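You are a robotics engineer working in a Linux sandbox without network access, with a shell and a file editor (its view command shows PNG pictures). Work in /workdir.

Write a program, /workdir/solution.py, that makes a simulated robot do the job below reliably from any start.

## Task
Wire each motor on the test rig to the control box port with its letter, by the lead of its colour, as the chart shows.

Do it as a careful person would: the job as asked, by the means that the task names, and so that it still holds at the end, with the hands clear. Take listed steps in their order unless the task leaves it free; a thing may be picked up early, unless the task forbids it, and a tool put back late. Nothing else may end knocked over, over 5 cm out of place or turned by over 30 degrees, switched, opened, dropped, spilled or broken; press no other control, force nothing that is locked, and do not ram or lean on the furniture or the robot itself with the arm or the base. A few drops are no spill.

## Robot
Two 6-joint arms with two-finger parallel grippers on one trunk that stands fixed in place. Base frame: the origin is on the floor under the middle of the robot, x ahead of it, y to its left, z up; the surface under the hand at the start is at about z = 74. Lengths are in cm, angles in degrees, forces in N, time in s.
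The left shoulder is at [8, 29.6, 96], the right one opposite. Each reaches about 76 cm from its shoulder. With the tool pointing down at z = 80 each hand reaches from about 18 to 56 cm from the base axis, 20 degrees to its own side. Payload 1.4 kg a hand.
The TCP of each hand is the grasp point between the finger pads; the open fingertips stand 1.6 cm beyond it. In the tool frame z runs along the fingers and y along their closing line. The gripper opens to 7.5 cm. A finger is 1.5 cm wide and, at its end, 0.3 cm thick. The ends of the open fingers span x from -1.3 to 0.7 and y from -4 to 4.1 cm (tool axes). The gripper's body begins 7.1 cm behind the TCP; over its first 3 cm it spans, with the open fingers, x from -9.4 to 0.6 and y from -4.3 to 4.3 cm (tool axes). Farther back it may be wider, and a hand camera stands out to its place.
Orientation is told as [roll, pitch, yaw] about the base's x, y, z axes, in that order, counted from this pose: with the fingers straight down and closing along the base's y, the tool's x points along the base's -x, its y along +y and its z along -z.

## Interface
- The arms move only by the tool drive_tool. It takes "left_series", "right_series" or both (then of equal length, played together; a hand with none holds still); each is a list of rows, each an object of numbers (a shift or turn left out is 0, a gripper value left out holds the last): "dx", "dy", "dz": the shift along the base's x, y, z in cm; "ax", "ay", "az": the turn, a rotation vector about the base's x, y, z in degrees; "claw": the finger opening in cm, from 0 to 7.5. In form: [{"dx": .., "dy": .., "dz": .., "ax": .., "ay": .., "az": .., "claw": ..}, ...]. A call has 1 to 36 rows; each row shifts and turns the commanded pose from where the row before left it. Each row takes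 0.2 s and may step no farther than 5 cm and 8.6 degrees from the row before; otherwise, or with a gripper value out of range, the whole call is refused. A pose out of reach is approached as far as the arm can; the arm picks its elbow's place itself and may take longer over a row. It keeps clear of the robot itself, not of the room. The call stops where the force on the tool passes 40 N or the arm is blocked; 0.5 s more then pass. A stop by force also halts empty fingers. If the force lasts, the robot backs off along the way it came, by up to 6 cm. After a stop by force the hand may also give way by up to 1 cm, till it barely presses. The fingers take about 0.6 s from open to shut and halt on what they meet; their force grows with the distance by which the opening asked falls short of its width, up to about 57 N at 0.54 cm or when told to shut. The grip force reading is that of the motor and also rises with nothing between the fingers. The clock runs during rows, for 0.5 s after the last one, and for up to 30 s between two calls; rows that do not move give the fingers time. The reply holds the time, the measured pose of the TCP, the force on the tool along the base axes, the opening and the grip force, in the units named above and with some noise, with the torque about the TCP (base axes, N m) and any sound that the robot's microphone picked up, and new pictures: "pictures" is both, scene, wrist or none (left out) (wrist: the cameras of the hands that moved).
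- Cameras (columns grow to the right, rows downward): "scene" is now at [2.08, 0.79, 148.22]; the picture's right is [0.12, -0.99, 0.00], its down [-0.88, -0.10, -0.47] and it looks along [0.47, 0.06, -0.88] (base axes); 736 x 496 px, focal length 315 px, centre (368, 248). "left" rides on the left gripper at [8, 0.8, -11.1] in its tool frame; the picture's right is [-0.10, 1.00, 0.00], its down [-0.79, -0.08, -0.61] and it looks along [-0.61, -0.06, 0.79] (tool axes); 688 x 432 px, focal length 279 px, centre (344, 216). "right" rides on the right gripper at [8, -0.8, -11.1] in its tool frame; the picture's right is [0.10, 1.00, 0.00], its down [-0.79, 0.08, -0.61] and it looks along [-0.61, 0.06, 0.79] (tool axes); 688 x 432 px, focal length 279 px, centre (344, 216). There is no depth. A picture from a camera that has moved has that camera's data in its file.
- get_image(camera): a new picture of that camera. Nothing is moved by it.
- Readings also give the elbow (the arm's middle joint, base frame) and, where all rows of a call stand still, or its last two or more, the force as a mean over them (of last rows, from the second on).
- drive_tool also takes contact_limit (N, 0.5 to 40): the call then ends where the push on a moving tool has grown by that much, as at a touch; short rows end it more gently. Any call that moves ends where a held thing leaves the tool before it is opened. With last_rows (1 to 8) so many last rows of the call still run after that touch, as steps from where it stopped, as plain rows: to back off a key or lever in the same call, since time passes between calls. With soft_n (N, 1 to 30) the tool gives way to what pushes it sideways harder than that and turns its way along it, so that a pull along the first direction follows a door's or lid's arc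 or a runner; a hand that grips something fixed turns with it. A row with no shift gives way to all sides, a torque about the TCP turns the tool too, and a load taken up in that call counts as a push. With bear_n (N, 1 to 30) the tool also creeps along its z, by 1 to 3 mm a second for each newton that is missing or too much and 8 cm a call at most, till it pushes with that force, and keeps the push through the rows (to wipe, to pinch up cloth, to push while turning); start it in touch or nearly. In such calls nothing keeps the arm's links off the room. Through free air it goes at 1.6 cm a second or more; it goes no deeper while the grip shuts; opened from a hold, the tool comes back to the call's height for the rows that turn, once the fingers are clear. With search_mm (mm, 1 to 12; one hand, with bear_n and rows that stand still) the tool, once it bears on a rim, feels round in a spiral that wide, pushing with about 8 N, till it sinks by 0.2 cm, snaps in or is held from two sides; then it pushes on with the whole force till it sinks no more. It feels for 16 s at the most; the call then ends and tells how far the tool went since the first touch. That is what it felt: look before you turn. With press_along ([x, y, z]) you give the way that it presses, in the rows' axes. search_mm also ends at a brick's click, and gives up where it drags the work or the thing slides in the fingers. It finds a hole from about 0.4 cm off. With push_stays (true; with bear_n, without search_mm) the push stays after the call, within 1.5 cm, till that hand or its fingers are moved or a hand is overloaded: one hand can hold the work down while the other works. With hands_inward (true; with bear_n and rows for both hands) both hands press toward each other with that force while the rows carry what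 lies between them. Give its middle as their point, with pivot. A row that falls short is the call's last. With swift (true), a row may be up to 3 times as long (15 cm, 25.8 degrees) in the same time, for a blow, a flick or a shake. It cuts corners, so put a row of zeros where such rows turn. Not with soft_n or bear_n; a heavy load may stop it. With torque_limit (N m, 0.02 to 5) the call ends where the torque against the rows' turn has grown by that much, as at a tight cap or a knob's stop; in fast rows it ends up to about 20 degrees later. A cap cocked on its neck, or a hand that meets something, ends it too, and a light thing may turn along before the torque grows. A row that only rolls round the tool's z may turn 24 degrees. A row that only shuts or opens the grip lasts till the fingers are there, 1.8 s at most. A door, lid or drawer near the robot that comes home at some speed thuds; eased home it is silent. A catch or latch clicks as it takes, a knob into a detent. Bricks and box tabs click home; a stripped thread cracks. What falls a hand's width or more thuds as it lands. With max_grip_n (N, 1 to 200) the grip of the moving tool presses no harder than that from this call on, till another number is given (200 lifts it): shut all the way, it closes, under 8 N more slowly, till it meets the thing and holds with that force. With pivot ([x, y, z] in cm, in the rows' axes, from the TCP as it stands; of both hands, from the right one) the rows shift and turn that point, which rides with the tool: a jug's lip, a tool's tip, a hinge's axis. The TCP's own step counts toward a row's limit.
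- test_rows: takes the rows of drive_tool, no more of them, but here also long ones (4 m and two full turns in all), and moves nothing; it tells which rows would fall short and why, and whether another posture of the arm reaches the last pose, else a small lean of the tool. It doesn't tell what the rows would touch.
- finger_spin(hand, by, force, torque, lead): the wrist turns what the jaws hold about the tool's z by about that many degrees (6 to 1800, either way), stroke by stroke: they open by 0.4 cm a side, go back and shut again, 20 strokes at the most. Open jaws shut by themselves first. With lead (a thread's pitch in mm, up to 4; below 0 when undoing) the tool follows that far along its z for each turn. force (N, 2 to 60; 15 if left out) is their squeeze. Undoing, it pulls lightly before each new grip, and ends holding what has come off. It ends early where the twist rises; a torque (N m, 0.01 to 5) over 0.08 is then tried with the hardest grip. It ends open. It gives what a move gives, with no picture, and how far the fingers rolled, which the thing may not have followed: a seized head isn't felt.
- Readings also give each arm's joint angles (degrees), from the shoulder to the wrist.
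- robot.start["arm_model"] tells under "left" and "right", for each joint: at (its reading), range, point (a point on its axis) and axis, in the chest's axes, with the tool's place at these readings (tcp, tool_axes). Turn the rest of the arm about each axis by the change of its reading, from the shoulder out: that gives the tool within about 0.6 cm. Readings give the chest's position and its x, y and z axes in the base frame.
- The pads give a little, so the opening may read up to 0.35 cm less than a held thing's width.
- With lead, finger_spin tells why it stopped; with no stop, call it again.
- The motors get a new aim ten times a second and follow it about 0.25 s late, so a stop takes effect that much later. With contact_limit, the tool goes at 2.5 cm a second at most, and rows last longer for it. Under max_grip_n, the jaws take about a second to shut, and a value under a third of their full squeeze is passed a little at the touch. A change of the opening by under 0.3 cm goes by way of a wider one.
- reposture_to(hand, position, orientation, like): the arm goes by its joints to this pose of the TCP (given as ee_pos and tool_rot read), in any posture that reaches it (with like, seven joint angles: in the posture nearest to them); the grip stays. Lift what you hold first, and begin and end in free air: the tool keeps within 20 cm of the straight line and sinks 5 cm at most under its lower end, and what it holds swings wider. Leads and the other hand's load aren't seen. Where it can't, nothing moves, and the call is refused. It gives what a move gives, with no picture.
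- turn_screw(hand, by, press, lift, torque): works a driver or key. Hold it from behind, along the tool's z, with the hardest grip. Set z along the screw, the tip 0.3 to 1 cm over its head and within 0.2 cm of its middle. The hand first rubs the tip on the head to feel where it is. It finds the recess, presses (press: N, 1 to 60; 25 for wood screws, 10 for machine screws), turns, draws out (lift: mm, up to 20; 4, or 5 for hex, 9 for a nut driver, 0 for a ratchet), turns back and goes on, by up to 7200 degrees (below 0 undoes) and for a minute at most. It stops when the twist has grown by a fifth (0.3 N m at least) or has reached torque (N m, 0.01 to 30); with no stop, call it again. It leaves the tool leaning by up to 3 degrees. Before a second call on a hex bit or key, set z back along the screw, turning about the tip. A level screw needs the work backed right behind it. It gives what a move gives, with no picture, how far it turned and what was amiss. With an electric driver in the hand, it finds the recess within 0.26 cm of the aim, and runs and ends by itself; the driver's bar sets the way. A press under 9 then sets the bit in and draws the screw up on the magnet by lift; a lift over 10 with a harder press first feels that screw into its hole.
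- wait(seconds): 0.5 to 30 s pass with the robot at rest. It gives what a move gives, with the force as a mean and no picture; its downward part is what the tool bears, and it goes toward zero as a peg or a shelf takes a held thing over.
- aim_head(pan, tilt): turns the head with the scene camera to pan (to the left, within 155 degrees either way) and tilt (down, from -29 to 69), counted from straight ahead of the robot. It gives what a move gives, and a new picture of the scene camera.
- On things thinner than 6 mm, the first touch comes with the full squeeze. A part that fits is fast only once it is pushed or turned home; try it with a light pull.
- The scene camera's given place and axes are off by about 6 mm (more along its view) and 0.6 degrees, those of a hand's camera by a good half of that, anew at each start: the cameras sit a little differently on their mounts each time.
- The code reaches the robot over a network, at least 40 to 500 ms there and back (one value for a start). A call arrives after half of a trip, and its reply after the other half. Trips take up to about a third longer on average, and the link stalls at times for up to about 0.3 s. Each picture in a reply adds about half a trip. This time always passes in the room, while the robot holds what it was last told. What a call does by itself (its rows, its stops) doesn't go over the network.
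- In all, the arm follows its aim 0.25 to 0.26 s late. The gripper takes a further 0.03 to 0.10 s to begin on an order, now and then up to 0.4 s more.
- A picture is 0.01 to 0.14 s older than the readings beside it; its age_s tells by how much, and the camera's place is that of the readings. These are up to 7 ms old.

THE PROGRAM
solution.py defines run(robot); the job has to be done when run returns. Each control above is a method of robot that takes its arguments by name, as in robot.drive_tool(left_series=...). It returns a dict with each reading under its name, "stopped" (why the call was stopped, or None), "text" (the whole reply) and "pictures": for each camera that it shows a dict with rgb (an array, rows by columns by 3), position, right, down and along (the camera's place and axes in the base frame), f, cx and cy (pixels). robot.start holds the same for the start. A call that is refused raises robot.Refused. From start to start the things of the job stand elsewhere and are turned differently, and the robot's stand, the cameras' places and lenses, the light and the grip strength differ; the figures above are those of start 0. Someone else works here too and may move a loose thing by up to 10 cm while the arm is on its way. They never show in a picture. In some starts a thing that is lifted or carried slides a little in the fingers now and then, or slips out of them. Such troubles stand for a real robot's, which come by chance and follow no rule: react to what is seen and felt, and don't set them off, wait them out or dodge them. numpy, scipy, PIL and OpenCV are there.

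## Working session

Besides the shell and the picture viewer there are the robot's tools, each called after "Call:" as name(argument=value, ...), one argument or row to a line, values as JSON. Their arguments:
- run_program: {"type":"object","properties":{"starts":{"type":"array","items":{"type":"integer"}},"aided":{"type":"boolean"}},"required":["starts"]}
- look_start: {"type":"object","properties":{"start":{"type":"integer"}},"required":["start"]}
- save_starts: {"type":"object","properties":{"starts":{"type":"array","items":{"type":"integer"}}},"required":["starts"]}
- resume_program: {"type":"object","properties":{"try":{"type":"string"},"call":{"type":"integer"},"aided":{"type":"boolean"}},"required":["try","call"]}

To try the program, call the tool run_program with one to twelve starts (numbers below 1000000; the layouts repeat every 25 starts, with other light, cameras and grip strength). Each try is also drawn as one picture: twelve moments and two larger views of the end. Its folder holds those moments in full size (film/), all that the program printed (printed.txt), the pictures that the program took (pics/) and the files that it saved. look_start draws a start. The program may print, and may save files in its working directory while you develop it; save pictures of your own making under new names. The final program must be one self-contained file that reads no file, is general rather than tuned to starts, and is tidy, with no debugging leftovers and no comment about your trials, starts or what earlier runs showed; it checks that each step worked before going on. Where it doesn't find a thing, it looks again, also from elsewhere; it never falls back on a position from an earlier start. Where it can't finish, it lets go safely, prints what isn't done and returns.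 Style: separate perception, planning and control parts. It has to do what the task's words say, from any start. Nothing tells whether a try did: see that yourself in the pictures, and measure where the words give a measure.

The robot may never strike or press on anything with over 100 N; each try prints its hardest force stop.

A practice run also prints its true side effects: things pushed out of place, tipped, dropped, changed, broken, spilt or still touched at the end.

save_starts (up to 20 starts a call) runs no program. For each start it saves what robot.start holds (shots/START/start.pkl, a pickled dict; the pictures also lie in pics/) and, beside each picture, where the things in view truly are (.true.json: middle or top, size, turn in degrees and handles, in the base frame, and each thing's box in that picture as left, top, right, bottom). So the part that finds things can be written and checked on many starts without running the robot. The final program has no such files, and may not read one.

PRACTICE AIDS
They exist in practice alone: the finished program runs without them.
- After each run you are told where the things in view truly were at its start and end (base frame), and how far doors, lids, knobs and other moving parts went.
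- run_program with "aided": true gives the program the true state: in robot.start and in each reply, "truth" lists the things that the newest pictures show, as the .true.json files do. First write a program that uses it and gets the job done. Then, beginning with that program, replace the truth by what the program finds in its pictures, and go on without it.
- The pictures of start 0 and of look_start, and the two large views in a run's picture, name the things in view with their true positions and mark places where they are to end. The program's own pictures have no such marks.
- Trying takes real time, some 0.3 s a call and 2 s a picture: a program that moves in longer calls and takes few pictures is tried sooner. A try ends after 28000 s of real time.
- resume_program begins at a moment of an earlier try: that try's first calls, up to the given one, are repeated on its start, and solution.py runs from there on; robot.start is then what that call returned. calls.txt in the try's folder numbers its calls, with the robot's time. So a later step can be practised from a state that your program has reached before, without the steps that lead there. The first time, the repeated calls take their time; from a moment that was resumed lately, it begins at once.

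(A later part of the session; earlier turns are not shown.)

View /workdir/v/a.png

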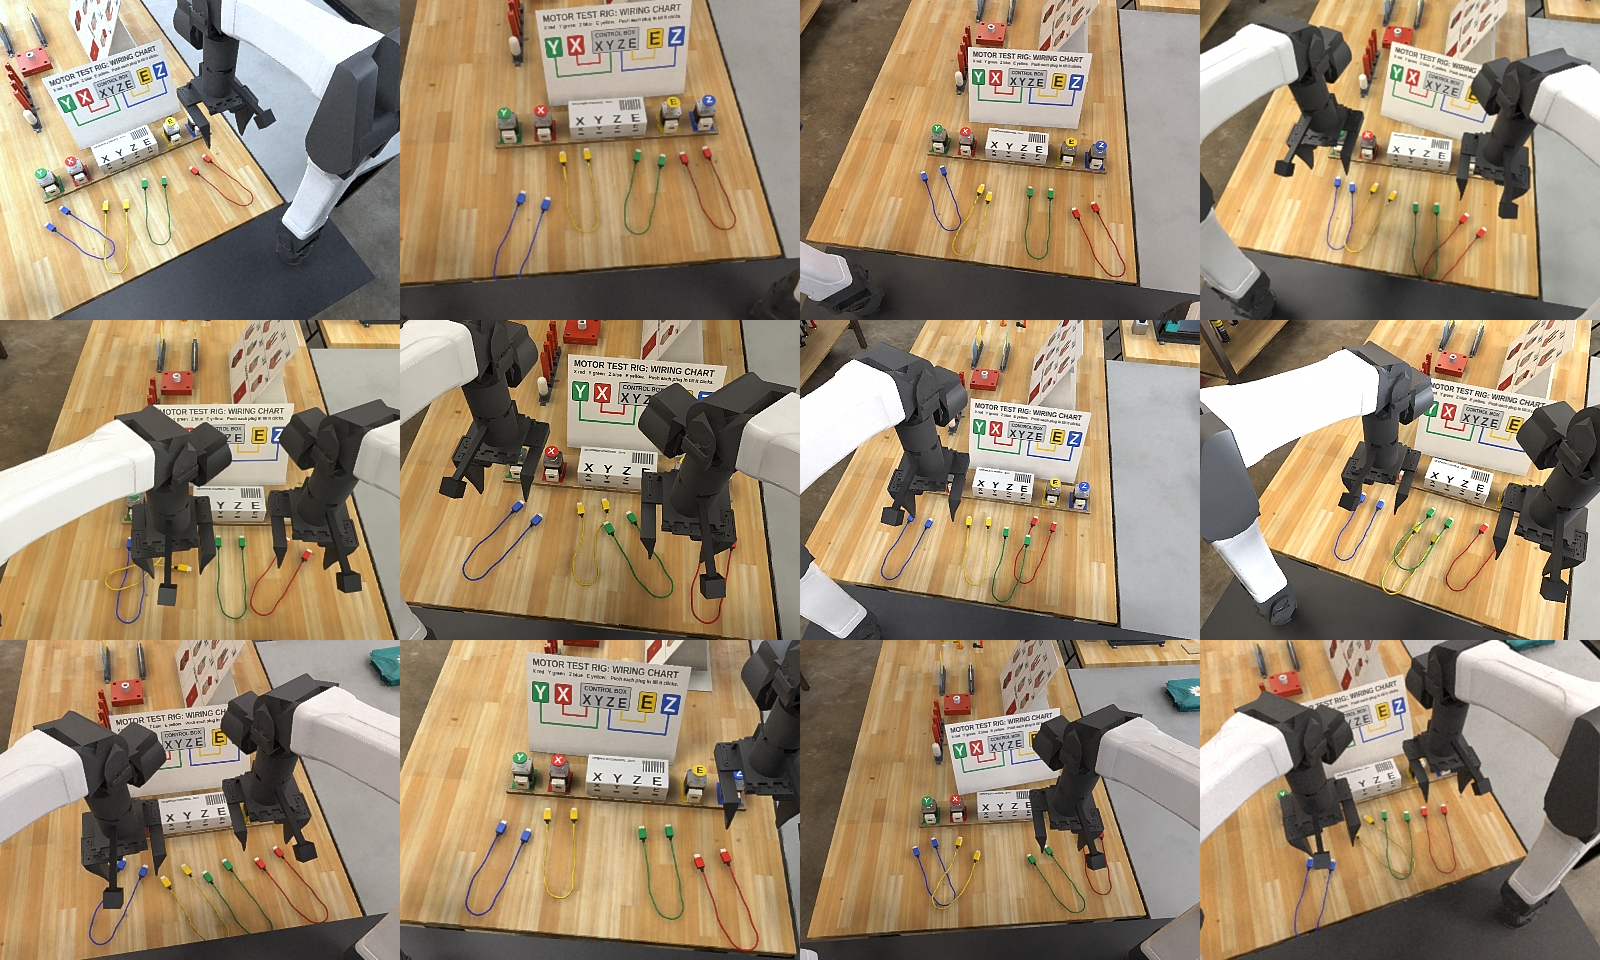

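```bash
cd /workdir; mkdir -p dev; cat > dev/kin0.py <<'EOF'
import numpy as np, pickle
from scipy.spatial.transform import Rotation as Rot
R0=np.diag([-1.,1,-1])
def rpy(r,p,y): return Rot.from_euler('xyz',[r,p,y],degrees=True).as_matrix()@R0
class Chain:
    def __init__(s,m,chest):
        k=[i for i,a in enumerate(m['axis']) if np.linalg.norm(a)>.5]
        s.k=k
        s.q0=np.array(m['at'])[k]; s.lim=np.array(m['range'])[k]
        s.pt=np.array(m['point'])[k]+chest; s.ax=np.array(m['axis'])[k]; s.ax/=np.linalg.norm(s.ax,axis=1)[:,None]
        s.p0=np.array(m['tcp'])+chest; s.R0=Rot.from_matrix(np.array(m['tool_axes']).T).as_matrix()
    def fk(s,q):
        R=np.eye(3);t=np.zeros(3);A=[];P=[]
        for a,p,d in zip(s.ax,s.pt,np.radians(q-s.q0)):
            A.append(R@a);P.append(R@p+t)
            Q=Rot.from_rotvec(a*d).as_matrix()
            t=t+R@(p-Q@p);R=R@Q
        return R@s.p0+t,R@s.R0,np.array(A),np.array(P)
    def ik(s,p,R,q=None):
        q=s.q0.copy() if q is None else q.copy()
        for i in range(80):
            pp,RR,A,P=s.fk(q)
            e=np.r_[p-pp,20*Rot.from_matrix(R@RR.T).as_rotvec()]
            if np.linalg.norm(e)<.01:break
            J=np.vstack([np.cross(A,pp-P).T,20*A.T])
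            d=np.degrees(np.linalg.solve(J.T@J+1*np.eye(6),J.T@e))
            d*=min(1,15/abs(d).max())
            q=np.clip(q+d,s.lim[:,0],s.lim[:,1])
        return q,np.linalg.norm(e)
if __name__=='__main__':
    d=pickle.load(open('shots/0/start.pkl','rb'))
    c=Chain(d['arm_model']['left'],np.array(d['chest position']))
    for tilt in (0,15,25,30,35):
        print('tilt',tilt)
        for x in (56,52,48,44,40,35,30,25,20):
            row=''
            for y in range(45,-31,-5):
                q,e=c.ik(np.array([x,y,76.]),rpy(0,-tilt,0))
                row+=' %4.0f'%q[2] if e<.05 else '    .'
            print(x,row)
        print('  ',''.join(' %4d'%y for y in range(45,-31,-5)))
    print(c.ik(np.array([48,0,76.]),rpy(0,-30,0)))
EOF
python3 dev/kin0.py
```

```text
tilt 0
56     .    .    .    .    .    .    .    .    .    .    .    .    .    .    .    .
52    35   46   52   54   52   47   35    .    .    .    .    .    .    .    .    .
48    63   70   73   74   73   70   63   53   34    .    .    .    .    .    .    .
44    80   86   89   90   89   86   80   72   61   42    .    .    .    .    .    .
40    94   99  102  103  102   99   94   87   77   63   42    .    .    .    .    .
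35   109  114  117  118  117  114  109  102   93   81   65   40    .    .    .    .
30   122  127  130  132  130  127  122  114  105   94   80   61   26    .    .    .
25   133  139  143  144  143  139  133  125  116  105   91   75   51    .    .    .
20   143  150  154  156  154  150  143  135  125  113  100   84   64   24    .    .
      45   40   35   30   25   20   15   10    5    0   -5  -10  -15  -20  -25  -30
tilt 15
56    54   61   65   67   65   61   54   41    .    .    .    .    .    .    .    .
52    74   80   83   84   83   80   74   65   52   24    .    .    .    .    .    .
48    89   94   97   98   97   94   89   81   71   56   27    .    .    .    .    .
44   101  106  110  111  110  107  101   94   85   72   55    .    .    .    .    .
40   112  118  121  122  121  118  113  105   96   85   70   48    .    .    .    .
35   125  130  134  135  134  130  125  118  108   97   83   66   36    .    .    .
30   136  142  146  147  146  142  136  128  118  107   94   78   55    .    .    .
25   146  152  157  159  157  152  146  137  127  115  102   86   66   32    .    .
20   154  162  167  169  167  162  154  144  133  121  108   92   74   46    .    .
      45   40   35   30   25   20   15   10    5    0   -5  -10  -15  -20  -25  -30
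tilt 25
56    75   81   84   85   84   81   75   66   54   29    .    .    .    .    .    .
52    90   95   98   99   98   95   90   82   72   58   31    .    .    .    .    .
48   102  107  110  111  110  107  102   95   86   74   56   14    .    .    .    .
44   113  119  122  123  122  119  113  106   97   86   71   50    .    .    .    .
40   123  129  132  133  132  129  123  116  107   96   82   64   33    .    .    .
35   135  141  144  145  144  141  135  127  117  106   93   77   54    .    .    .
30   145  151  156  157  156  151  145  136  126  115  101   86   66   31    .    .
25   153  161  166  168  166  161  153  144  133  121  108   92   73   46    .    .
20   160  169    .    .    .  169  160  149  138  125  112   96   78   53    .    .
      45   40   35   30   25   20   15   10    5    0   -5  -10  -15  -20  -25  -30
tilt 30
56    83   88   92   93   92   88   83   75   64   48    .    .    .    .    .    .
52    97  102  105  106  105  102   97   90   80   67   48    .    .    .    .    .
48   108  113  116  117  116  113  108  101   92   81   65   41    .    .    .    .
44   119  124  127  128  127  124  119  112  103   92   78   59    .    .    .    .
40   128  134  137  138  137  134  128  121  112  101   87   71   45    .    .    .
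35   139  145  149  151  149  145  139  131  122  110   97   81   61    .    .    .
30   149  156  160  162  161  156  149  140  130  118  105   89   70   40    .    .
25   157  165  171  173  171  165  157  147  136  123  110   95   76   50    .    .
20   162  172    .    .    .  172  162  151  140  127  113   98   80   55    .    .
      45   40   35   30   25   20   15   10    5    0   -5  -10  -15  -20  -25  -30
tilt 35
56    90   95   98   99   98   95   90   83   73   59   35    .    .    .    .    .
52   103  108  111  112  111  108  103   96   87   75   58   25    .    .    .    .
48   114  119  122  123  122  119  114  107   98   87   72   52    .    .    .    .
44   124  129  132  134  132  129  124  117  108   97   83   66   37    .    .    .
40   133  139  142  144  142  139  133  126  116  105   92   76   54    .    .    .
35   144  150  154  156  154  150  144  135  126  114  101   86   66   31    .    .
30   153  160  165  167  165  160  153  143  133  121  108   92   74   46    .    .
25   160  169    .    .    .  169  160  150  138  126  112   97   79   54    .    .
20   164    .    .    .    .    .  165  153  141  128  115   99   81   57    .    .
      45   40   35   30   25   20   15   10    5    0   -5  -10  -15  -20  -25  -30
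(array([ 38.67310196,  52.97257545,  80.62314919,  22.13143641,
       108.20183196,  34.71697201]), np.float64(0.0035331857116372117))
```

```bash
cd /workdir; cat > dev/exbase.py <<'EOF'
import numpy as np, pickle, time
from scipy.spatial.transform import Rotation as Rot
R0=np.diag([-1.,1,-1])
def rpy(r,p,y): return Rot.from_euler('xyz',[r,p,y],degrees=True).as_matrix()@R0
LOG=[]
class Arm:
    def __init__(s,robot,side):
        s.robot=robot;s.side=side;s.read(robot.start);s.cp=s.p.copy();s.cR=s.R.copy()
    def read(s,r):
        s.r=r;s.p=np.array(r[s.side+'_ee_pos']);s.R=rpy(*r[s.side+'_tool_rot'])
    def go(s,p,R=None,claw=None,step=4,turn=7,hold=0,tag='',**kw):
        R=s.cR if R is None else R
        d=np.array(p,float)-s.cp;w=Rot.from_matrix(R@s.cR.T).as_rotvec(degrees=True)
        n=max(1,int(np.ceil(max(np.linalg.norm(d)/step,np.linalg.norm(w)/turn))))
        row=dict(zip(['dx','dy','dz','ax','ay','az'],map(float,np.r_[d,w]/n)))
        if claw is not None: row['claw']=claw
        r=s.robot.drive_tool(**{s.side+'_series':[row]*n+[{}]*hold},**kw)
        s.cp=np.array(p,float);s.cR=R;s.read(r)
        print(tag,s.side,'t',r['t'],'cmd',np.round(s.cp,2),'err',np.round(s.p-s.cp,2),np.round(Rot.from_matrix(s.R@s.cR.T).as_rotvec(degrees=True),1),'F',r[s.side+'_force'],'w',r[s.side+'_gripper_width'],r[s.side+'_finger_force'],r['stopped'])
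        LOG.append((tag,s.side,r))
        return r
def dump(): pickle.dump(LOG,open('log.pkl','wb'))
EOF
cat dev/exbase.py > solution.py; cat >> solution.py <<'EOF'
def run(robot):
    L=Arm(robot,'left');R=Arm(robot,'right')
    L.go([28,45,98]);R.go([28,-45,98])
    r=robot.aim_head(pan=0,tilt=58);LOG.append(('head','',r));print(r['text'])
    L.go([36,22,88],rpy(0,-30,0),pictures='both')
    print(L.r['text'])
    L.go([40,22,82],pictures='wrist')
    L.go([46,22,80],pictures='wrist')
    L.go([46,22,80],claw=1.6,pictures='wrist')
    L.go([46,12,80],pictures='wrist')
    L.go([46,4,80],pictures='wrist')
    L.go([46,4,80],claw=7.5,pictures='wrist')
    L.go([46,4,84],rpy(0,-15,0),pictures='wrist')
    L.go([44,4,90],rpy(0,-15,0),pictures='wrist')
    L.go([40,20.7,79],rpy(0,-30,-11),claw=4,pictures='both')
    for i in range(4): L.go(L.cp+[0,0.1,0])
    for i in range(4): L.go(L.cp+[0,-0.1,0])
    for i in range(4): L.go(L.cp+[0,0,0.1])
    for i in range(4): L.go(L.cp+[0,0,-0.1])
    for i in range(3): L.go(L.cp)
    L.go([28,45,98],rpy(0,0,0))
    R.go([40,-12,86],rpy(0,-30,0),claw=7.5,pictures='both')
    R.go([46,-12,80],pictures='wrist')
    R.go([46,-2,80],pictures='wrist')
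    R.go([46,-2,80],claw=0,pictures='wrist')
    dump()
EOF
```

```text
(no output)
```

Call:
run_program(
  starts=[0],
  aided=true,
)

```text
start 0: the program ran to its end; ended at 45 s after 37 calls; force stops 0; side effects: none; picture: runs/004_start0/film.png
truly, at the start (base frame, cm): blue motor lead middle [35.8, 33.2, 74.3]; blue plug middle [46.5, 37.9, 74.6], turned -81.0 degrees; blue plug middle [47.4, 31.9, 74.6], turned -81.0 degrees; yellow motor lead middle [28.6, 19.8, 74.3]; yellow plug middle [40.3, 20.7, 74.6], turned -101.0 degrees; yellow plug middle [39.1, 14.8, 74.6], turned -101.0 degrees; green motor lead middle [33.8, 6.0, 74.3]; green plug middle [45.5, 6.6, 74.6], turned -102.0 degrees; green plug middle [44.2, 0.8, 74.6], turned -102.0 degrees; red motor lead middle [31.0, -7.4, 74.3]; red plug middle [42.6, -6.3, 74.6], turned -100.0 degrees; red plug middle [41.6, -12.2, 74.6], turned -100.0 degrees
truly, at the end (base frame, cm): blue motor lead middle [35.8, 33.2, 74.3]; blue plug middle [46.5, 37.9, 74.6], turned -81.0 degrees; blue plug middle [47.4, 31.9, 74.6], turned -81.0 degrees; yellow motor lead middle [28.6, 19.8, 74.3]; yellow plug middle [40.3, 20.7, 74.6], turned -101.0 degrees; yellow plug middle [39.1, 14.8, 74.6], turned -101.0 degrees; green motor lead middle [33.8, 6.0, 74.3]; green plug middle [45.5, 6.6, 74.6], turned -102.0 degrees; green plug middle [44.2, 0.8, 74.6], turned -102.0 degrees; red motor lead middle [31.0, -7.4, 74.3]; red plug middle [42.6, -6.3, 74.6], turned -100.0 degrees; red plug middle [41.6, -12.2, 74.6], turned -100.0 degrees; wiring chart middle [73.1, 7.3, 83.8], turned -97.0 degrees
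1 None
 left t 21.0 cmd [40.  20.9 79. ] err [-0.08 -0.13 -0.01] [0.1 0.4 0.2] F [0.6, -0.1, -0.4] w 3.95 0.0 None
 left t 21.9 cmd [40. 21. 79.] err [-0.03 -0.09 -0.01] [0.1 0.4 0.2] F [0.5, -1.4, -0.9] w 3.95 0.0 None
 left t 22.7 cmd [40.  21.1 79. ] err [-0.1  -0.08 -0.05] [0.1 0.5 0.2] F [-3.0, -0.5, 1.1] w 3.95 0.1 None
 left t 23.6 cmd [40. 21. 79.] err [-0.12 -0.03 -0.04] [0.1 0.5 0.1] F [-0.2, 0.0, -0.5] w 3.95 0.0 None
 left t 24.4 cmd [40.  20.9 79. ] err [-0.15 -0.06 -0.05] [ 0.1  0.5 -0. ] F [0.6, 1.1, 0.0] w 3.95 0.1 None
 left t 25.2 cmd [40.  20.8 79. ] err [-0.16 -0.01 -0.05] [0.  0.5 0.1] F [0.5, 0.0, -0.7] w 3.95 0.1 None
 left t 26.1 cmd [40.  20.7 79. ] err [-0.16  0.1  -0.05] [0.  0.5 0.1] F [-0.1, 0.3, 0.1] w 3.95 0.1 None
 left t 26.9 cmd [40.  20.7 79.1] err [-0.2   0.07 -0.12] [0.  0.5 0.1] F [-0.7, 1.3, -0.5] w 3.95 0.0 None
 left t 27.7 cmd [40.  20.7 79.2] err [-0.19  0.08 -0.11] [0.  0.5 0.1] F [1.2, 0.0, -2.4] w 3.95 0.0 None
 left t 28.6 cmd [40.  20.7 79.3] err [-0.15  0.08 -0.18] [0.  0.5 0.1] F [-0.5, 0.3, -0.4] w 3.95 0.1 None
 left t 29.4 cmd [40.  20.7 79.4] err [-0.11  0.08 -0.19] [-0.   0.4  0.1] F [1.1, -0.2, -0.4] w 3.95 0.1 None
 left t 30.3 cmd [40.  20.7 79.3] err [-0.11  0.07 -0.1 ] [-0.   0.4  0.1] F [-0.2, 0.3, -0.6] w 3.95 0.1 None
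 left t 31.1 cmd [40.  20.7 79.2] err [-0.06  0.05  0.01] [-0.   0.3  0.1] F [-0.6, 0.5, 1.8] w 3.95 0.0 None
 left t 32.0 cmd [40.  20.7 79.1] err [0.02 0.05 0.13] [-0.1  0.1  0.1] F [-0.4, 0.2, 1.2] w 3.95 0.0 None
 left t 32.8 cmd [40.  20.7 79. ] err [-0.01  0.02  0.09] [-0.   0.2  0.1] F [-0.3, 1.0, 1.2] w 3.95 0.1 None
 left t 33.7 cmd [40.  20.7 79. ] err [-0.01  0.02  0.1 ] [-0.   0.2  0.1] F [-0.2, 0.3, 0.2] w 3.95 0.0 None
 left t 34.5 cmd [40.  20.7 79. ] err [-0.01  0.02  0.1 ] [-0.   0.2  0.1] F [-1.0, 0.3, 1.3] w 3.95 0.1 None
 left t 35.4 cmd [40.  20.7 79. ] err [-0.01  0.02  0.1 ] [-0.   0.2  0.1] F [-0.4, 1.2, 0.9] w 3.95 0.1 None
 left t 37.8 cmd [28. 45. 98.] err [-0.09 -0.29 -0.02] [-0.3 -0.1  0.1] F [0.3, -1.2, -1.5] w 3.95 0.0 None
 right t 40.5 cmd [ 40. -12.  86.] err [-0.14 -0.05  0.11] [0.3 0.1 0.1] F [3.9, 2.0, 0.4] w 7.5 0.0 None
 right t 41.8 cmd [ 46. -12.  80.] err [-0.28  0.08  0.13] [ 0.1 -0.1  0.2] F [-3.3, -2.2, 2.8] w 7.5 0.1 None
 right t 43.1 cmd [46. -2. 80.] err [-0.11  0.08  0.1 ] [ 0.4 -0.   0.2] F [-4.4, -4.8, -0.1] w 7.5 0.1 None
 right t 44.5 cmd [46. -2. 80.] err [-0.04  0.05  0.12] [ 0.3 -0.3 -0.1] F [0.7, -0.9, 1.1] w 0.0 34.5 None
```

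```bash
cd /workdir; ls -R runs/004_start0 | head -80; head -70 runs/004_start0/printed.txt; head -20 runs/004_start0/calls.txt
```

```text
runs/004_start0:
calls.txt
film
film.png
log.pkl
pics
printed.txt
solution.py

runs/004_start0/film:
00_0s.png
01_6s.png
02_8s.png
03_8s.png
04_14s.png
05_19s.png
06_24s.png
07_29s.png
08_35s.png
09_35s.png
10_40s.png
11_45s.png

runs/004_start0/pics:
000_left.json
000_left.png
000_right.json
000_right.png
000_scene.json
000_scene.png
003_scene.json
003_scene.png
004_left.json
004_left.png
004_scene.json
004_scene.png
005_left.json
005_left.png
006_left.json
006_left.png
007_left.json
007_left.png
008_left.json
008_left.png
009_left.json
009_left.png
011_left.json
011_left.png
012_left.json
012_left.png
013_left.json
013_left.png
014_left.json
014_left.png
014_scene.json
014_scene.png
038_right.json
038_right.png
038_scene.json
038_scene.png
039_right.json
039_right.png
040_right.json
040_right.png
041_right.json
041_right.png
 left t 1.8 cmd [28. 45. 98.] err [-0.12 -0.03  0.06] [0.4 0.2 0.1] F [-1.7, -1.4, 0.0] w 7.5 0.1 None
 right t 4.5 cmd [ 28. -45.  98.] err [-0.15 -0.12  0.05] [-0.5  0.2 -0. ] F [-4.0, 3.8, -3.2] w 7.5 0.1 None
t: 5.7
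left_ee_pos: [27.89, 44.95, 98.07]
left_tool_rot: [0.2, 0.4, 0.2]
left_force: [-0.5, -0.5, -0.6]
left_moment: [0.06, 0.01, 0.0]
left_gripper_width: 7.5
left_finger_force: 0.0
left_joint angles: [-29.4, 6.8, 0.0, 97.3, 76.2, 90.4, -29.2]
left_elbow: [10.49, 32.49, 122.2]
right_ee_pos: [27.86, -45.09, 98.06]
right_tool_rot: [-0.5, 0.1, 0.0]
right_force: [-0.7, 1.3, -0.6]
right_moment: [-0.09, 0.03, -0.03]
right_gripper_width: 7.5
right_finger_force: 0.0
right_joint angles: [-29.6, 6.5, 0.0, 97.6, 75.7, 90.5, -29.6]
right_elbow: [10.31, -32.51, 122.19]
chest position: [0.01, -0.01, 95.99]
chest axes: [[1.0, 0.0, 0.0], [0.0, 1.0, 0.0], [0.0, 0.0, 1.0]]
head pan, tilt: [0.0, 58.1]
 left t 7.8 cmd [36. 22. 88.] err [-0.02 -0.07  0.1 ] [-0.2  0.2 -0.3] F [-4.6, 2.5, 0.2] w 7.5 0.0 None
t: 7.8
left_ee_pos: [35.98, 21.93, 88.1]
left_tool_rot: [-0.2, -29.8, -0.2]
left_force: [-4.6, 2.5, 0.2]
left_moment: [-0.03, 0.05, -0.1]
left_gripper_width: 7.5
left_finger_force: 0.0
left_joint angles: [17.3, -3.1, 0.0, 133.1, 21.3, 98.2, 15.0]
left_elbow: [6.59, 29.8, 122.41]
right_ee_pos: [27.86, -45.1, 98.06]
right_tool_rot: [-0.5, 0.1, 0.0]
right_force: [-2.3, 1.9, -0.7]
right_moment: [-0.05, 0.02, -0.05]
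right_gripper_width: 7.5
right_finger_force: 0.1
right_joint angles: [-29.6, 6.5, 0.0, 97.6, 75.7, 90.5, -29.6]
right_elbow: [10.31, -32.51, 122.19]
left joints allow a turn about the tool's z of: [140.0, -100.0]
chest position: [0.01, -0.01, 95.99]
chest axes: [[1.0, 0.0, 0.0], [0.0, 1.0, 0.0], [0.0, 0.0, 1.0]]
head pan, tilt: [0.0, 58.1]
 left t 8.9 cmd [40. 22. 82.] err [-0.11 -0.1   0.06] [ 0.   0.1 -0.2] F [3.2, -0.4, -0.2] w 7.5 0.0 None
 left t 10.1 cmd [46. 22. 80.] err [-0.16 -0.09  0.08] [-0.  -0.1 -0.2] F [-6.1, 2.6, 1.6] w 7.5 0.1 None
 left t 11.4 cmd [46. 22. 80.] err [-0.11 -0.02  0.1 ] [ 0.1 -0.1 -0. ] F [-1.1, 0.9, 0.6] w 1.62 0.0 None
 left t 12.7 cmd [46. 12. 80.] err [-0.08 -0.11  0.1 ] [-0.1 -0.3 -0.3] F [-5.0, 3.6, 0.3] w 1.62 0.0 None
 left t 13.8 cmd [46.  4. 80.] err [-0.02 -0.09  0.13] [-0.1 -0.2 -0.4] F [-7.1, 5.2, 0.8] w 1.62 0.1 None
 left t 14.9 cmd [46.  4. 80.] err [ 0.12 -0.15  0.24] [-0.3 -0.2 -0. ] F [-0.5, 0.9, 0.3] w 7.45 0.0 None
 left t 16.2 cmd [46.  4. 84.] err [-0.06 -0.06  0.11] [-0.1 -0.1 -0.2] F [3.4, -3.4, -0.3] w 7.45 0.1 None
 left t 17.3 cmd [44.  4. 90.] err [-0.07  0.02 -0.16] [ 0.1  0.4 -0.4] F [-5.7, 3.9, -3.8] w 7.45 0.0 None
 left t 19.2 cmd [40.  20.7 79. ] err [ 0.   -0.24 -0.02] [0.2 0.4 0.1] F [0.7, -2.4, 1.9] w 3.95 0.1 None
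 left t 20.2 cmd [40.  20.8 79. ] err [-0.1  -0.13 -0.02] [0.1 0.5 0.1] F [-3.3, -0.5, 0.1] w 3.95 0.1 None
 left t 21.0 cmd [40.  20.9 79. ] err [-0.08 -0.13 -0.01] [0.1 0.4 0.2] F [0.6, -0.1, -0.4] w 3.95 0.0 None
 left t 21.9 cmd [40. 21. 79.] err [-0.03 -0.09 -0.01] [0.1 0.4 0.2] F [0.5, -1.4, -0.9] w 3.95 0.0 None
 left t 22.7 cmd [40.  21.1 79. ] err [-0.1  -0.08 -0.05] [0.1 0.5 0.2] F [-3.0, -0.5, 1.1] w 3.95 0.1 None
 left t 23.6 cmd [40. 21. 79.] err [-0.12 -0.03 -0.04] [0.1 0.5 0.1] F [-0.2, 0.0, -0.5] w 3.95 0.0 None
 left t 24.4 cmd [40.  20.9 79. ] err [-0.15 -0.06 -0.05] [ 0.1  0.5 -0. ] F [0.6, 1.1, 0.0] w 3.95 0.1 None
 left t 25.2 cmd [40.  20.8 79. ] err [-0.16 -0.01 -0.05] [0.  0.5 0.1] F [0.5, 0.0, -0.7] w 3.95 0.1 None
 left t 26.1 cmd [40.  20.7 79. ] err [-0.16  0.1  -0.05] [0.  0.5 0.1] F [-0.1, 0.3, 0.1] w 3.95 0.1 None
 left t 26.9 cmd [40.  20.7 79.1] err [-0.2   0.07 -0.12] [0.  0.5 0.1] F [-0.7, 1.3, -0.5] w 3.95 0.0 None
 left t 27.7 cmd [40.  20.7 79.2] err [-0.19  0.08 -0.11] [0.  0.5 0.1] F [1.2, 0.0, -2.4] w 3.95 0.0 None
 left t 28.6 cmd [40.  20.7 79.3] err [-0.15  0.08 -0.18] [0.  0.5 0.1] F [-0.5, 0.3, -0.4] w 3.95 0.1 None
 left t 29.4 cmd [40.  20.7 79.4] err [-0.11  0.08 -0.19] [-0.   0.4  0.1] F [1.1, -0.2, -0.4] w 3.95 0.1 None
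 left t 30.3 cmd [40.  20.7 79.3] err [-0.11  0.07 -0.1 ] [-0.   0.4  0.1] F [-0.2, 0.3, -0.6] w 3.95 0.1 None
 left t 31.1 cmd [40.  20.7 79.2] err [-0.06  0.05  0.01] [-0.   0.3  0.1] F [-0.6, 0.5, 1.8] w 3.95 0.0 None
 left t 32.0 cmd [40.  20.7 79.1] err [0.02 0.05 0.13] [-0.1  0.1  0.1] F [-0.4, 0.2, 1.2] w 3.95 0.0 None
 left t 32.8 cmd [40.  20.7 79. ] err [-0.01  0.02  0.09] [-0.   0.2  0.1] F [-0.3, 1.0, 1.2] w 3.95 0.1 None
 left t 33.7 cmd [40.  20.7 79. ] err [-0.01  0.02  0.1 ] [-0.   0.2  0.1] F [-0.2, 0.3, 0.2] w 3.95 0.0 None
1 1.8 s drive_tool
2 4.5 s drive_tool
3 5.7 s aim_head
4 7.8 s drive_tool
5 8.9 s drive_tool
6 10.1 s drive_tool
7 11.4 s drive_tool
8 12.7 s drive_tool
9 13.8 s drive_tool
10 14.9 s drive_tool
11 16.2 s drive_tool
12 17.3 s drive_tool
13 19.2 s drive_tool
14 20.2 s drive_tool
15 21.0 s drive_tool
16 21.9 s drive_tool
17 22.7 s drive_tool
18 23.6 s drive_tool
19 24.4 s drive_tool
20 25.2 s drive_tool
```

View /workdir/runs/004_start0/film.png

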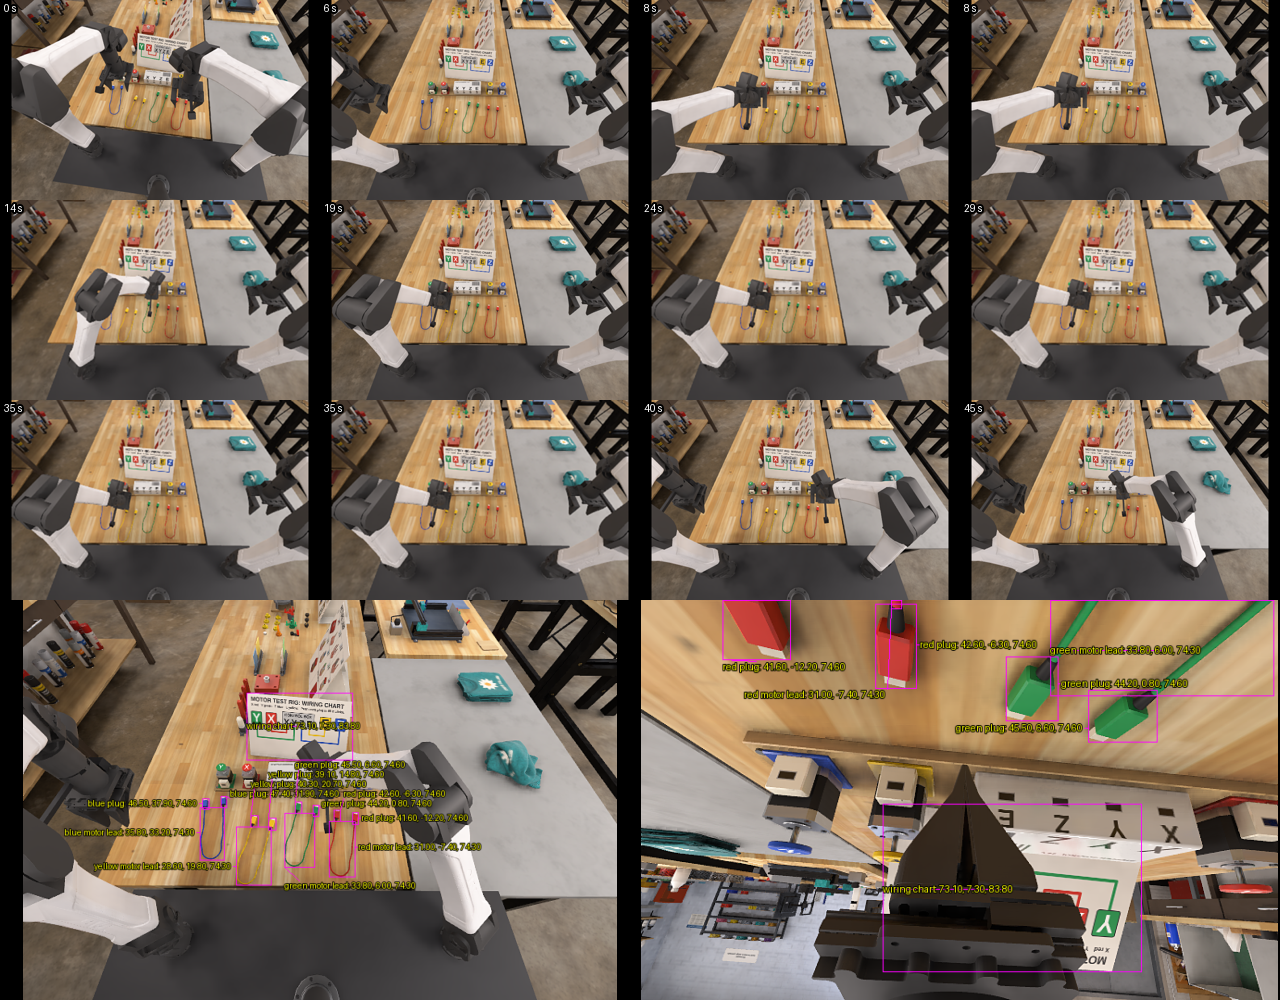

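```bash
cd /workdir; cat > dev/mont.py <<'EOF'
import cv2,sys,numpy as np
def mont(files,out,cols=2,scale=1.0,flip=True):
    ims=[]
    for f in files:
        im=cv2.imread(f)
        if flip and ('left' in f or 'right' in f): im=im[::-1,::-1].copy()
        im=cv2.resize(im,(int(688*scale),int(im.shape[0]*688*scale/im.shape[1])),interpolation=cv2.INTER_CUBIC if scale>1 else cv2.INTER_AREA)[:int(432*scale)]
        cv2.putText(im,f.split('/')[-1],(5,15),0,.5,(255,255,255),1)
        ims.append(im)
    while len(ims)%cols: ims.append(ims[0]*0)
    cv2.imwrite(out,np.vstack([np.hstack(ims[i:i+cols]) for i in range(0,len(ims),cols)]))
if __name__=='__main__':
    mont(sys.argv[4:],sys.argv[1],int(sys.argv[2]),float(sys.argv[3]))
EOF
P=runs/004_start0/pics; python3 dev/mont.py v/a.png 2 1 $P/004_left.png $P/005_left.png $P/007_left.png $P/011_left.png $P/013_left.png $P/014_left.png
```

```text
(no output)
```

View /workdir/v/a.png

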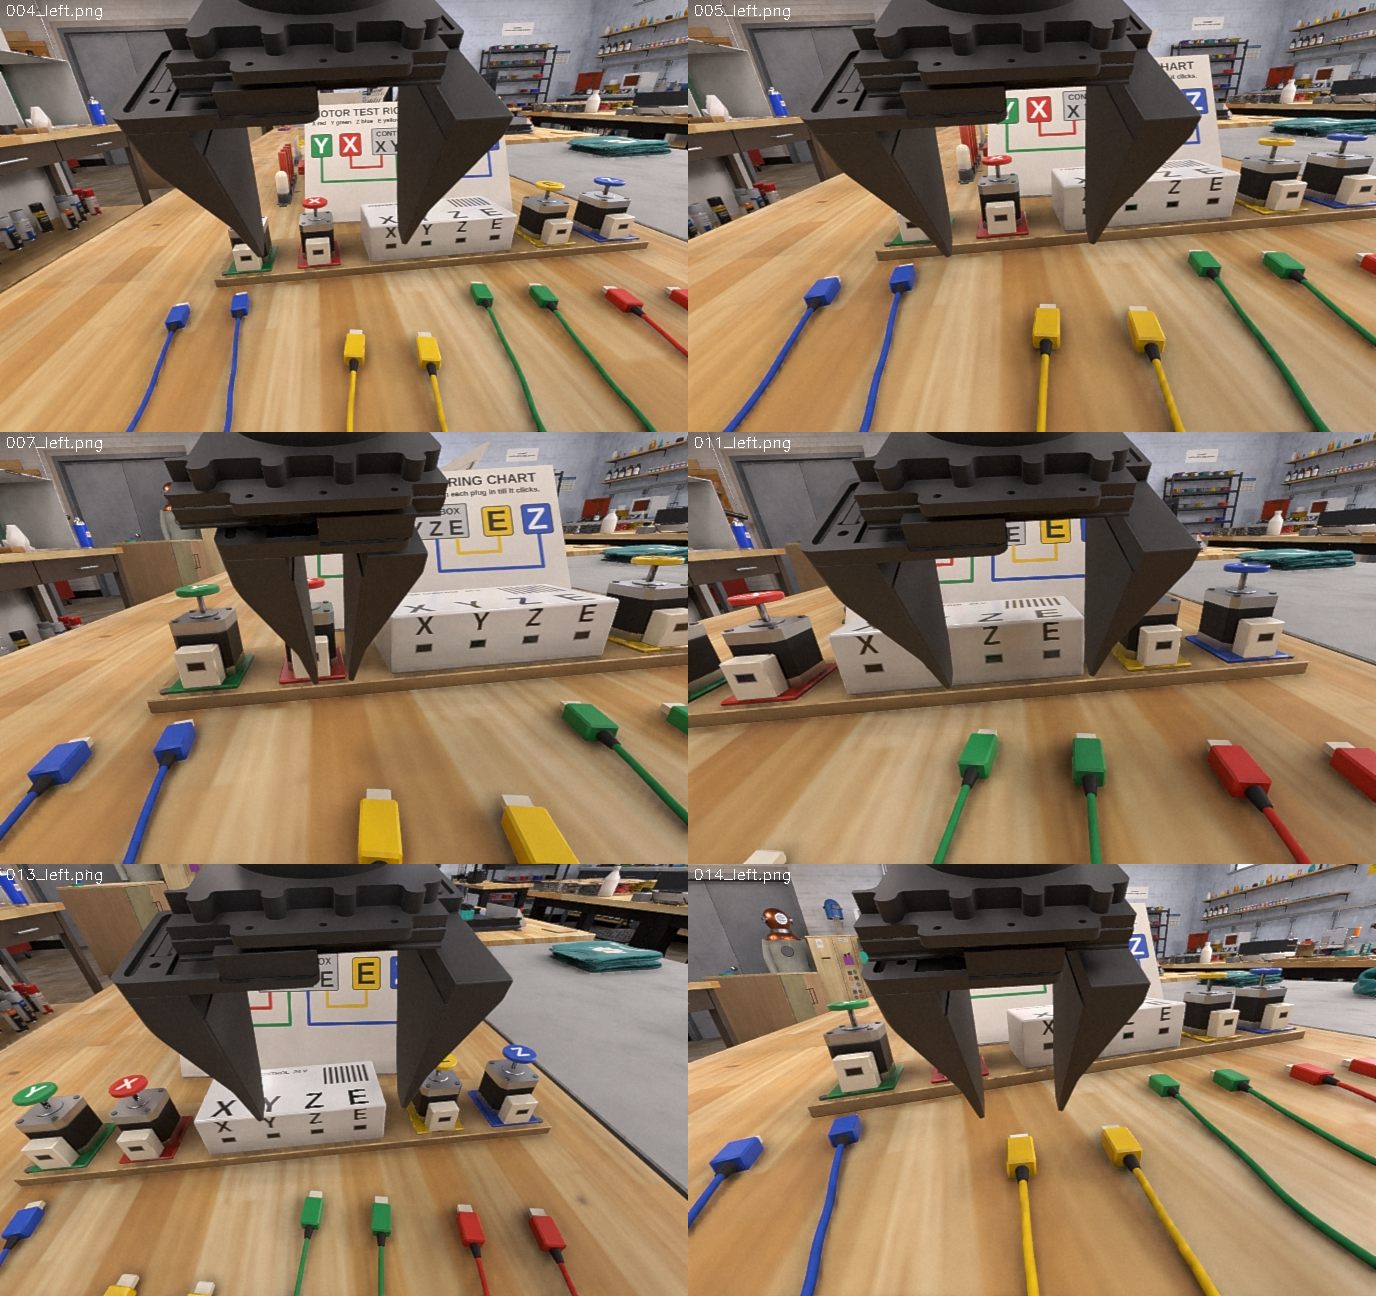

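```bash
cd /workdir; cat > dev/cam0.py <<'EOF'
import numpy as np, cv2, pickle, json
def load(f):
    p=json.load(open(f.replace('.png','.json'))); p['rgb']=cv2.imread(f)[:,:,::-1].copy(); return p
def proj(p,X):
    d=np.asarray(X,float)-np.array(p['position']); z=d@np.array(p['along'])
    return np.stack([p['cx']+p['f']*(d@np.array(p['right']))/z,p['cy']+p['f']*(d@np.array(p['down']))/z],-1)
def ortho(p,z,xr,yr,res):
    xs=np.arange(xr[1],xr[0],-res);ys=np.arange(yr[1],yr[0],-res)
    X,Y=np.meshgrid(xs,ys,indexing='ij')
    uv=(proj(p,np.stack([X,Y,0*X+z],-1))-.5).astype(np.float32)
    return cv2.remap(p['rgb'],uv[...,0],uv[...,1],cv2.INTER_CUBIC)
EOF
python3 -c "
import sys; sys.path.insert(0,'dev')
from cam0 import *
ims=[]
for s in [7,9,12,13,14,18,21,22]:
    p=load(f'shots/{s}/pics/000_scene.png')
    ims.append(ortho(p,75,(48,72),(-42,38),.1)[:,:,::-1])
cv2.imwrite('v/a.png',np.vstack([np.hstack(ims[i:i+2]) for i in range(0,8,2)]))
im=cv2.imread('runs/004_start0/pics/007_left.png')[::-1,::-1]
im2=cv2.imread('runs/004_start0/pics/011_left.png')[::-1,::-1]
cv2.imwrite('v/b.png',np.vstack([cv2.resize(im[140:300,140:540],None,fx=4,fy=4,interpolation=cv2.INTER_CUBIC),cv2.resize(im2[180:380,240:640],None,fx=4,fy=4,interpolation=cv2.INTER_CUBIC)]))
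"
```

```text
(no output)
```

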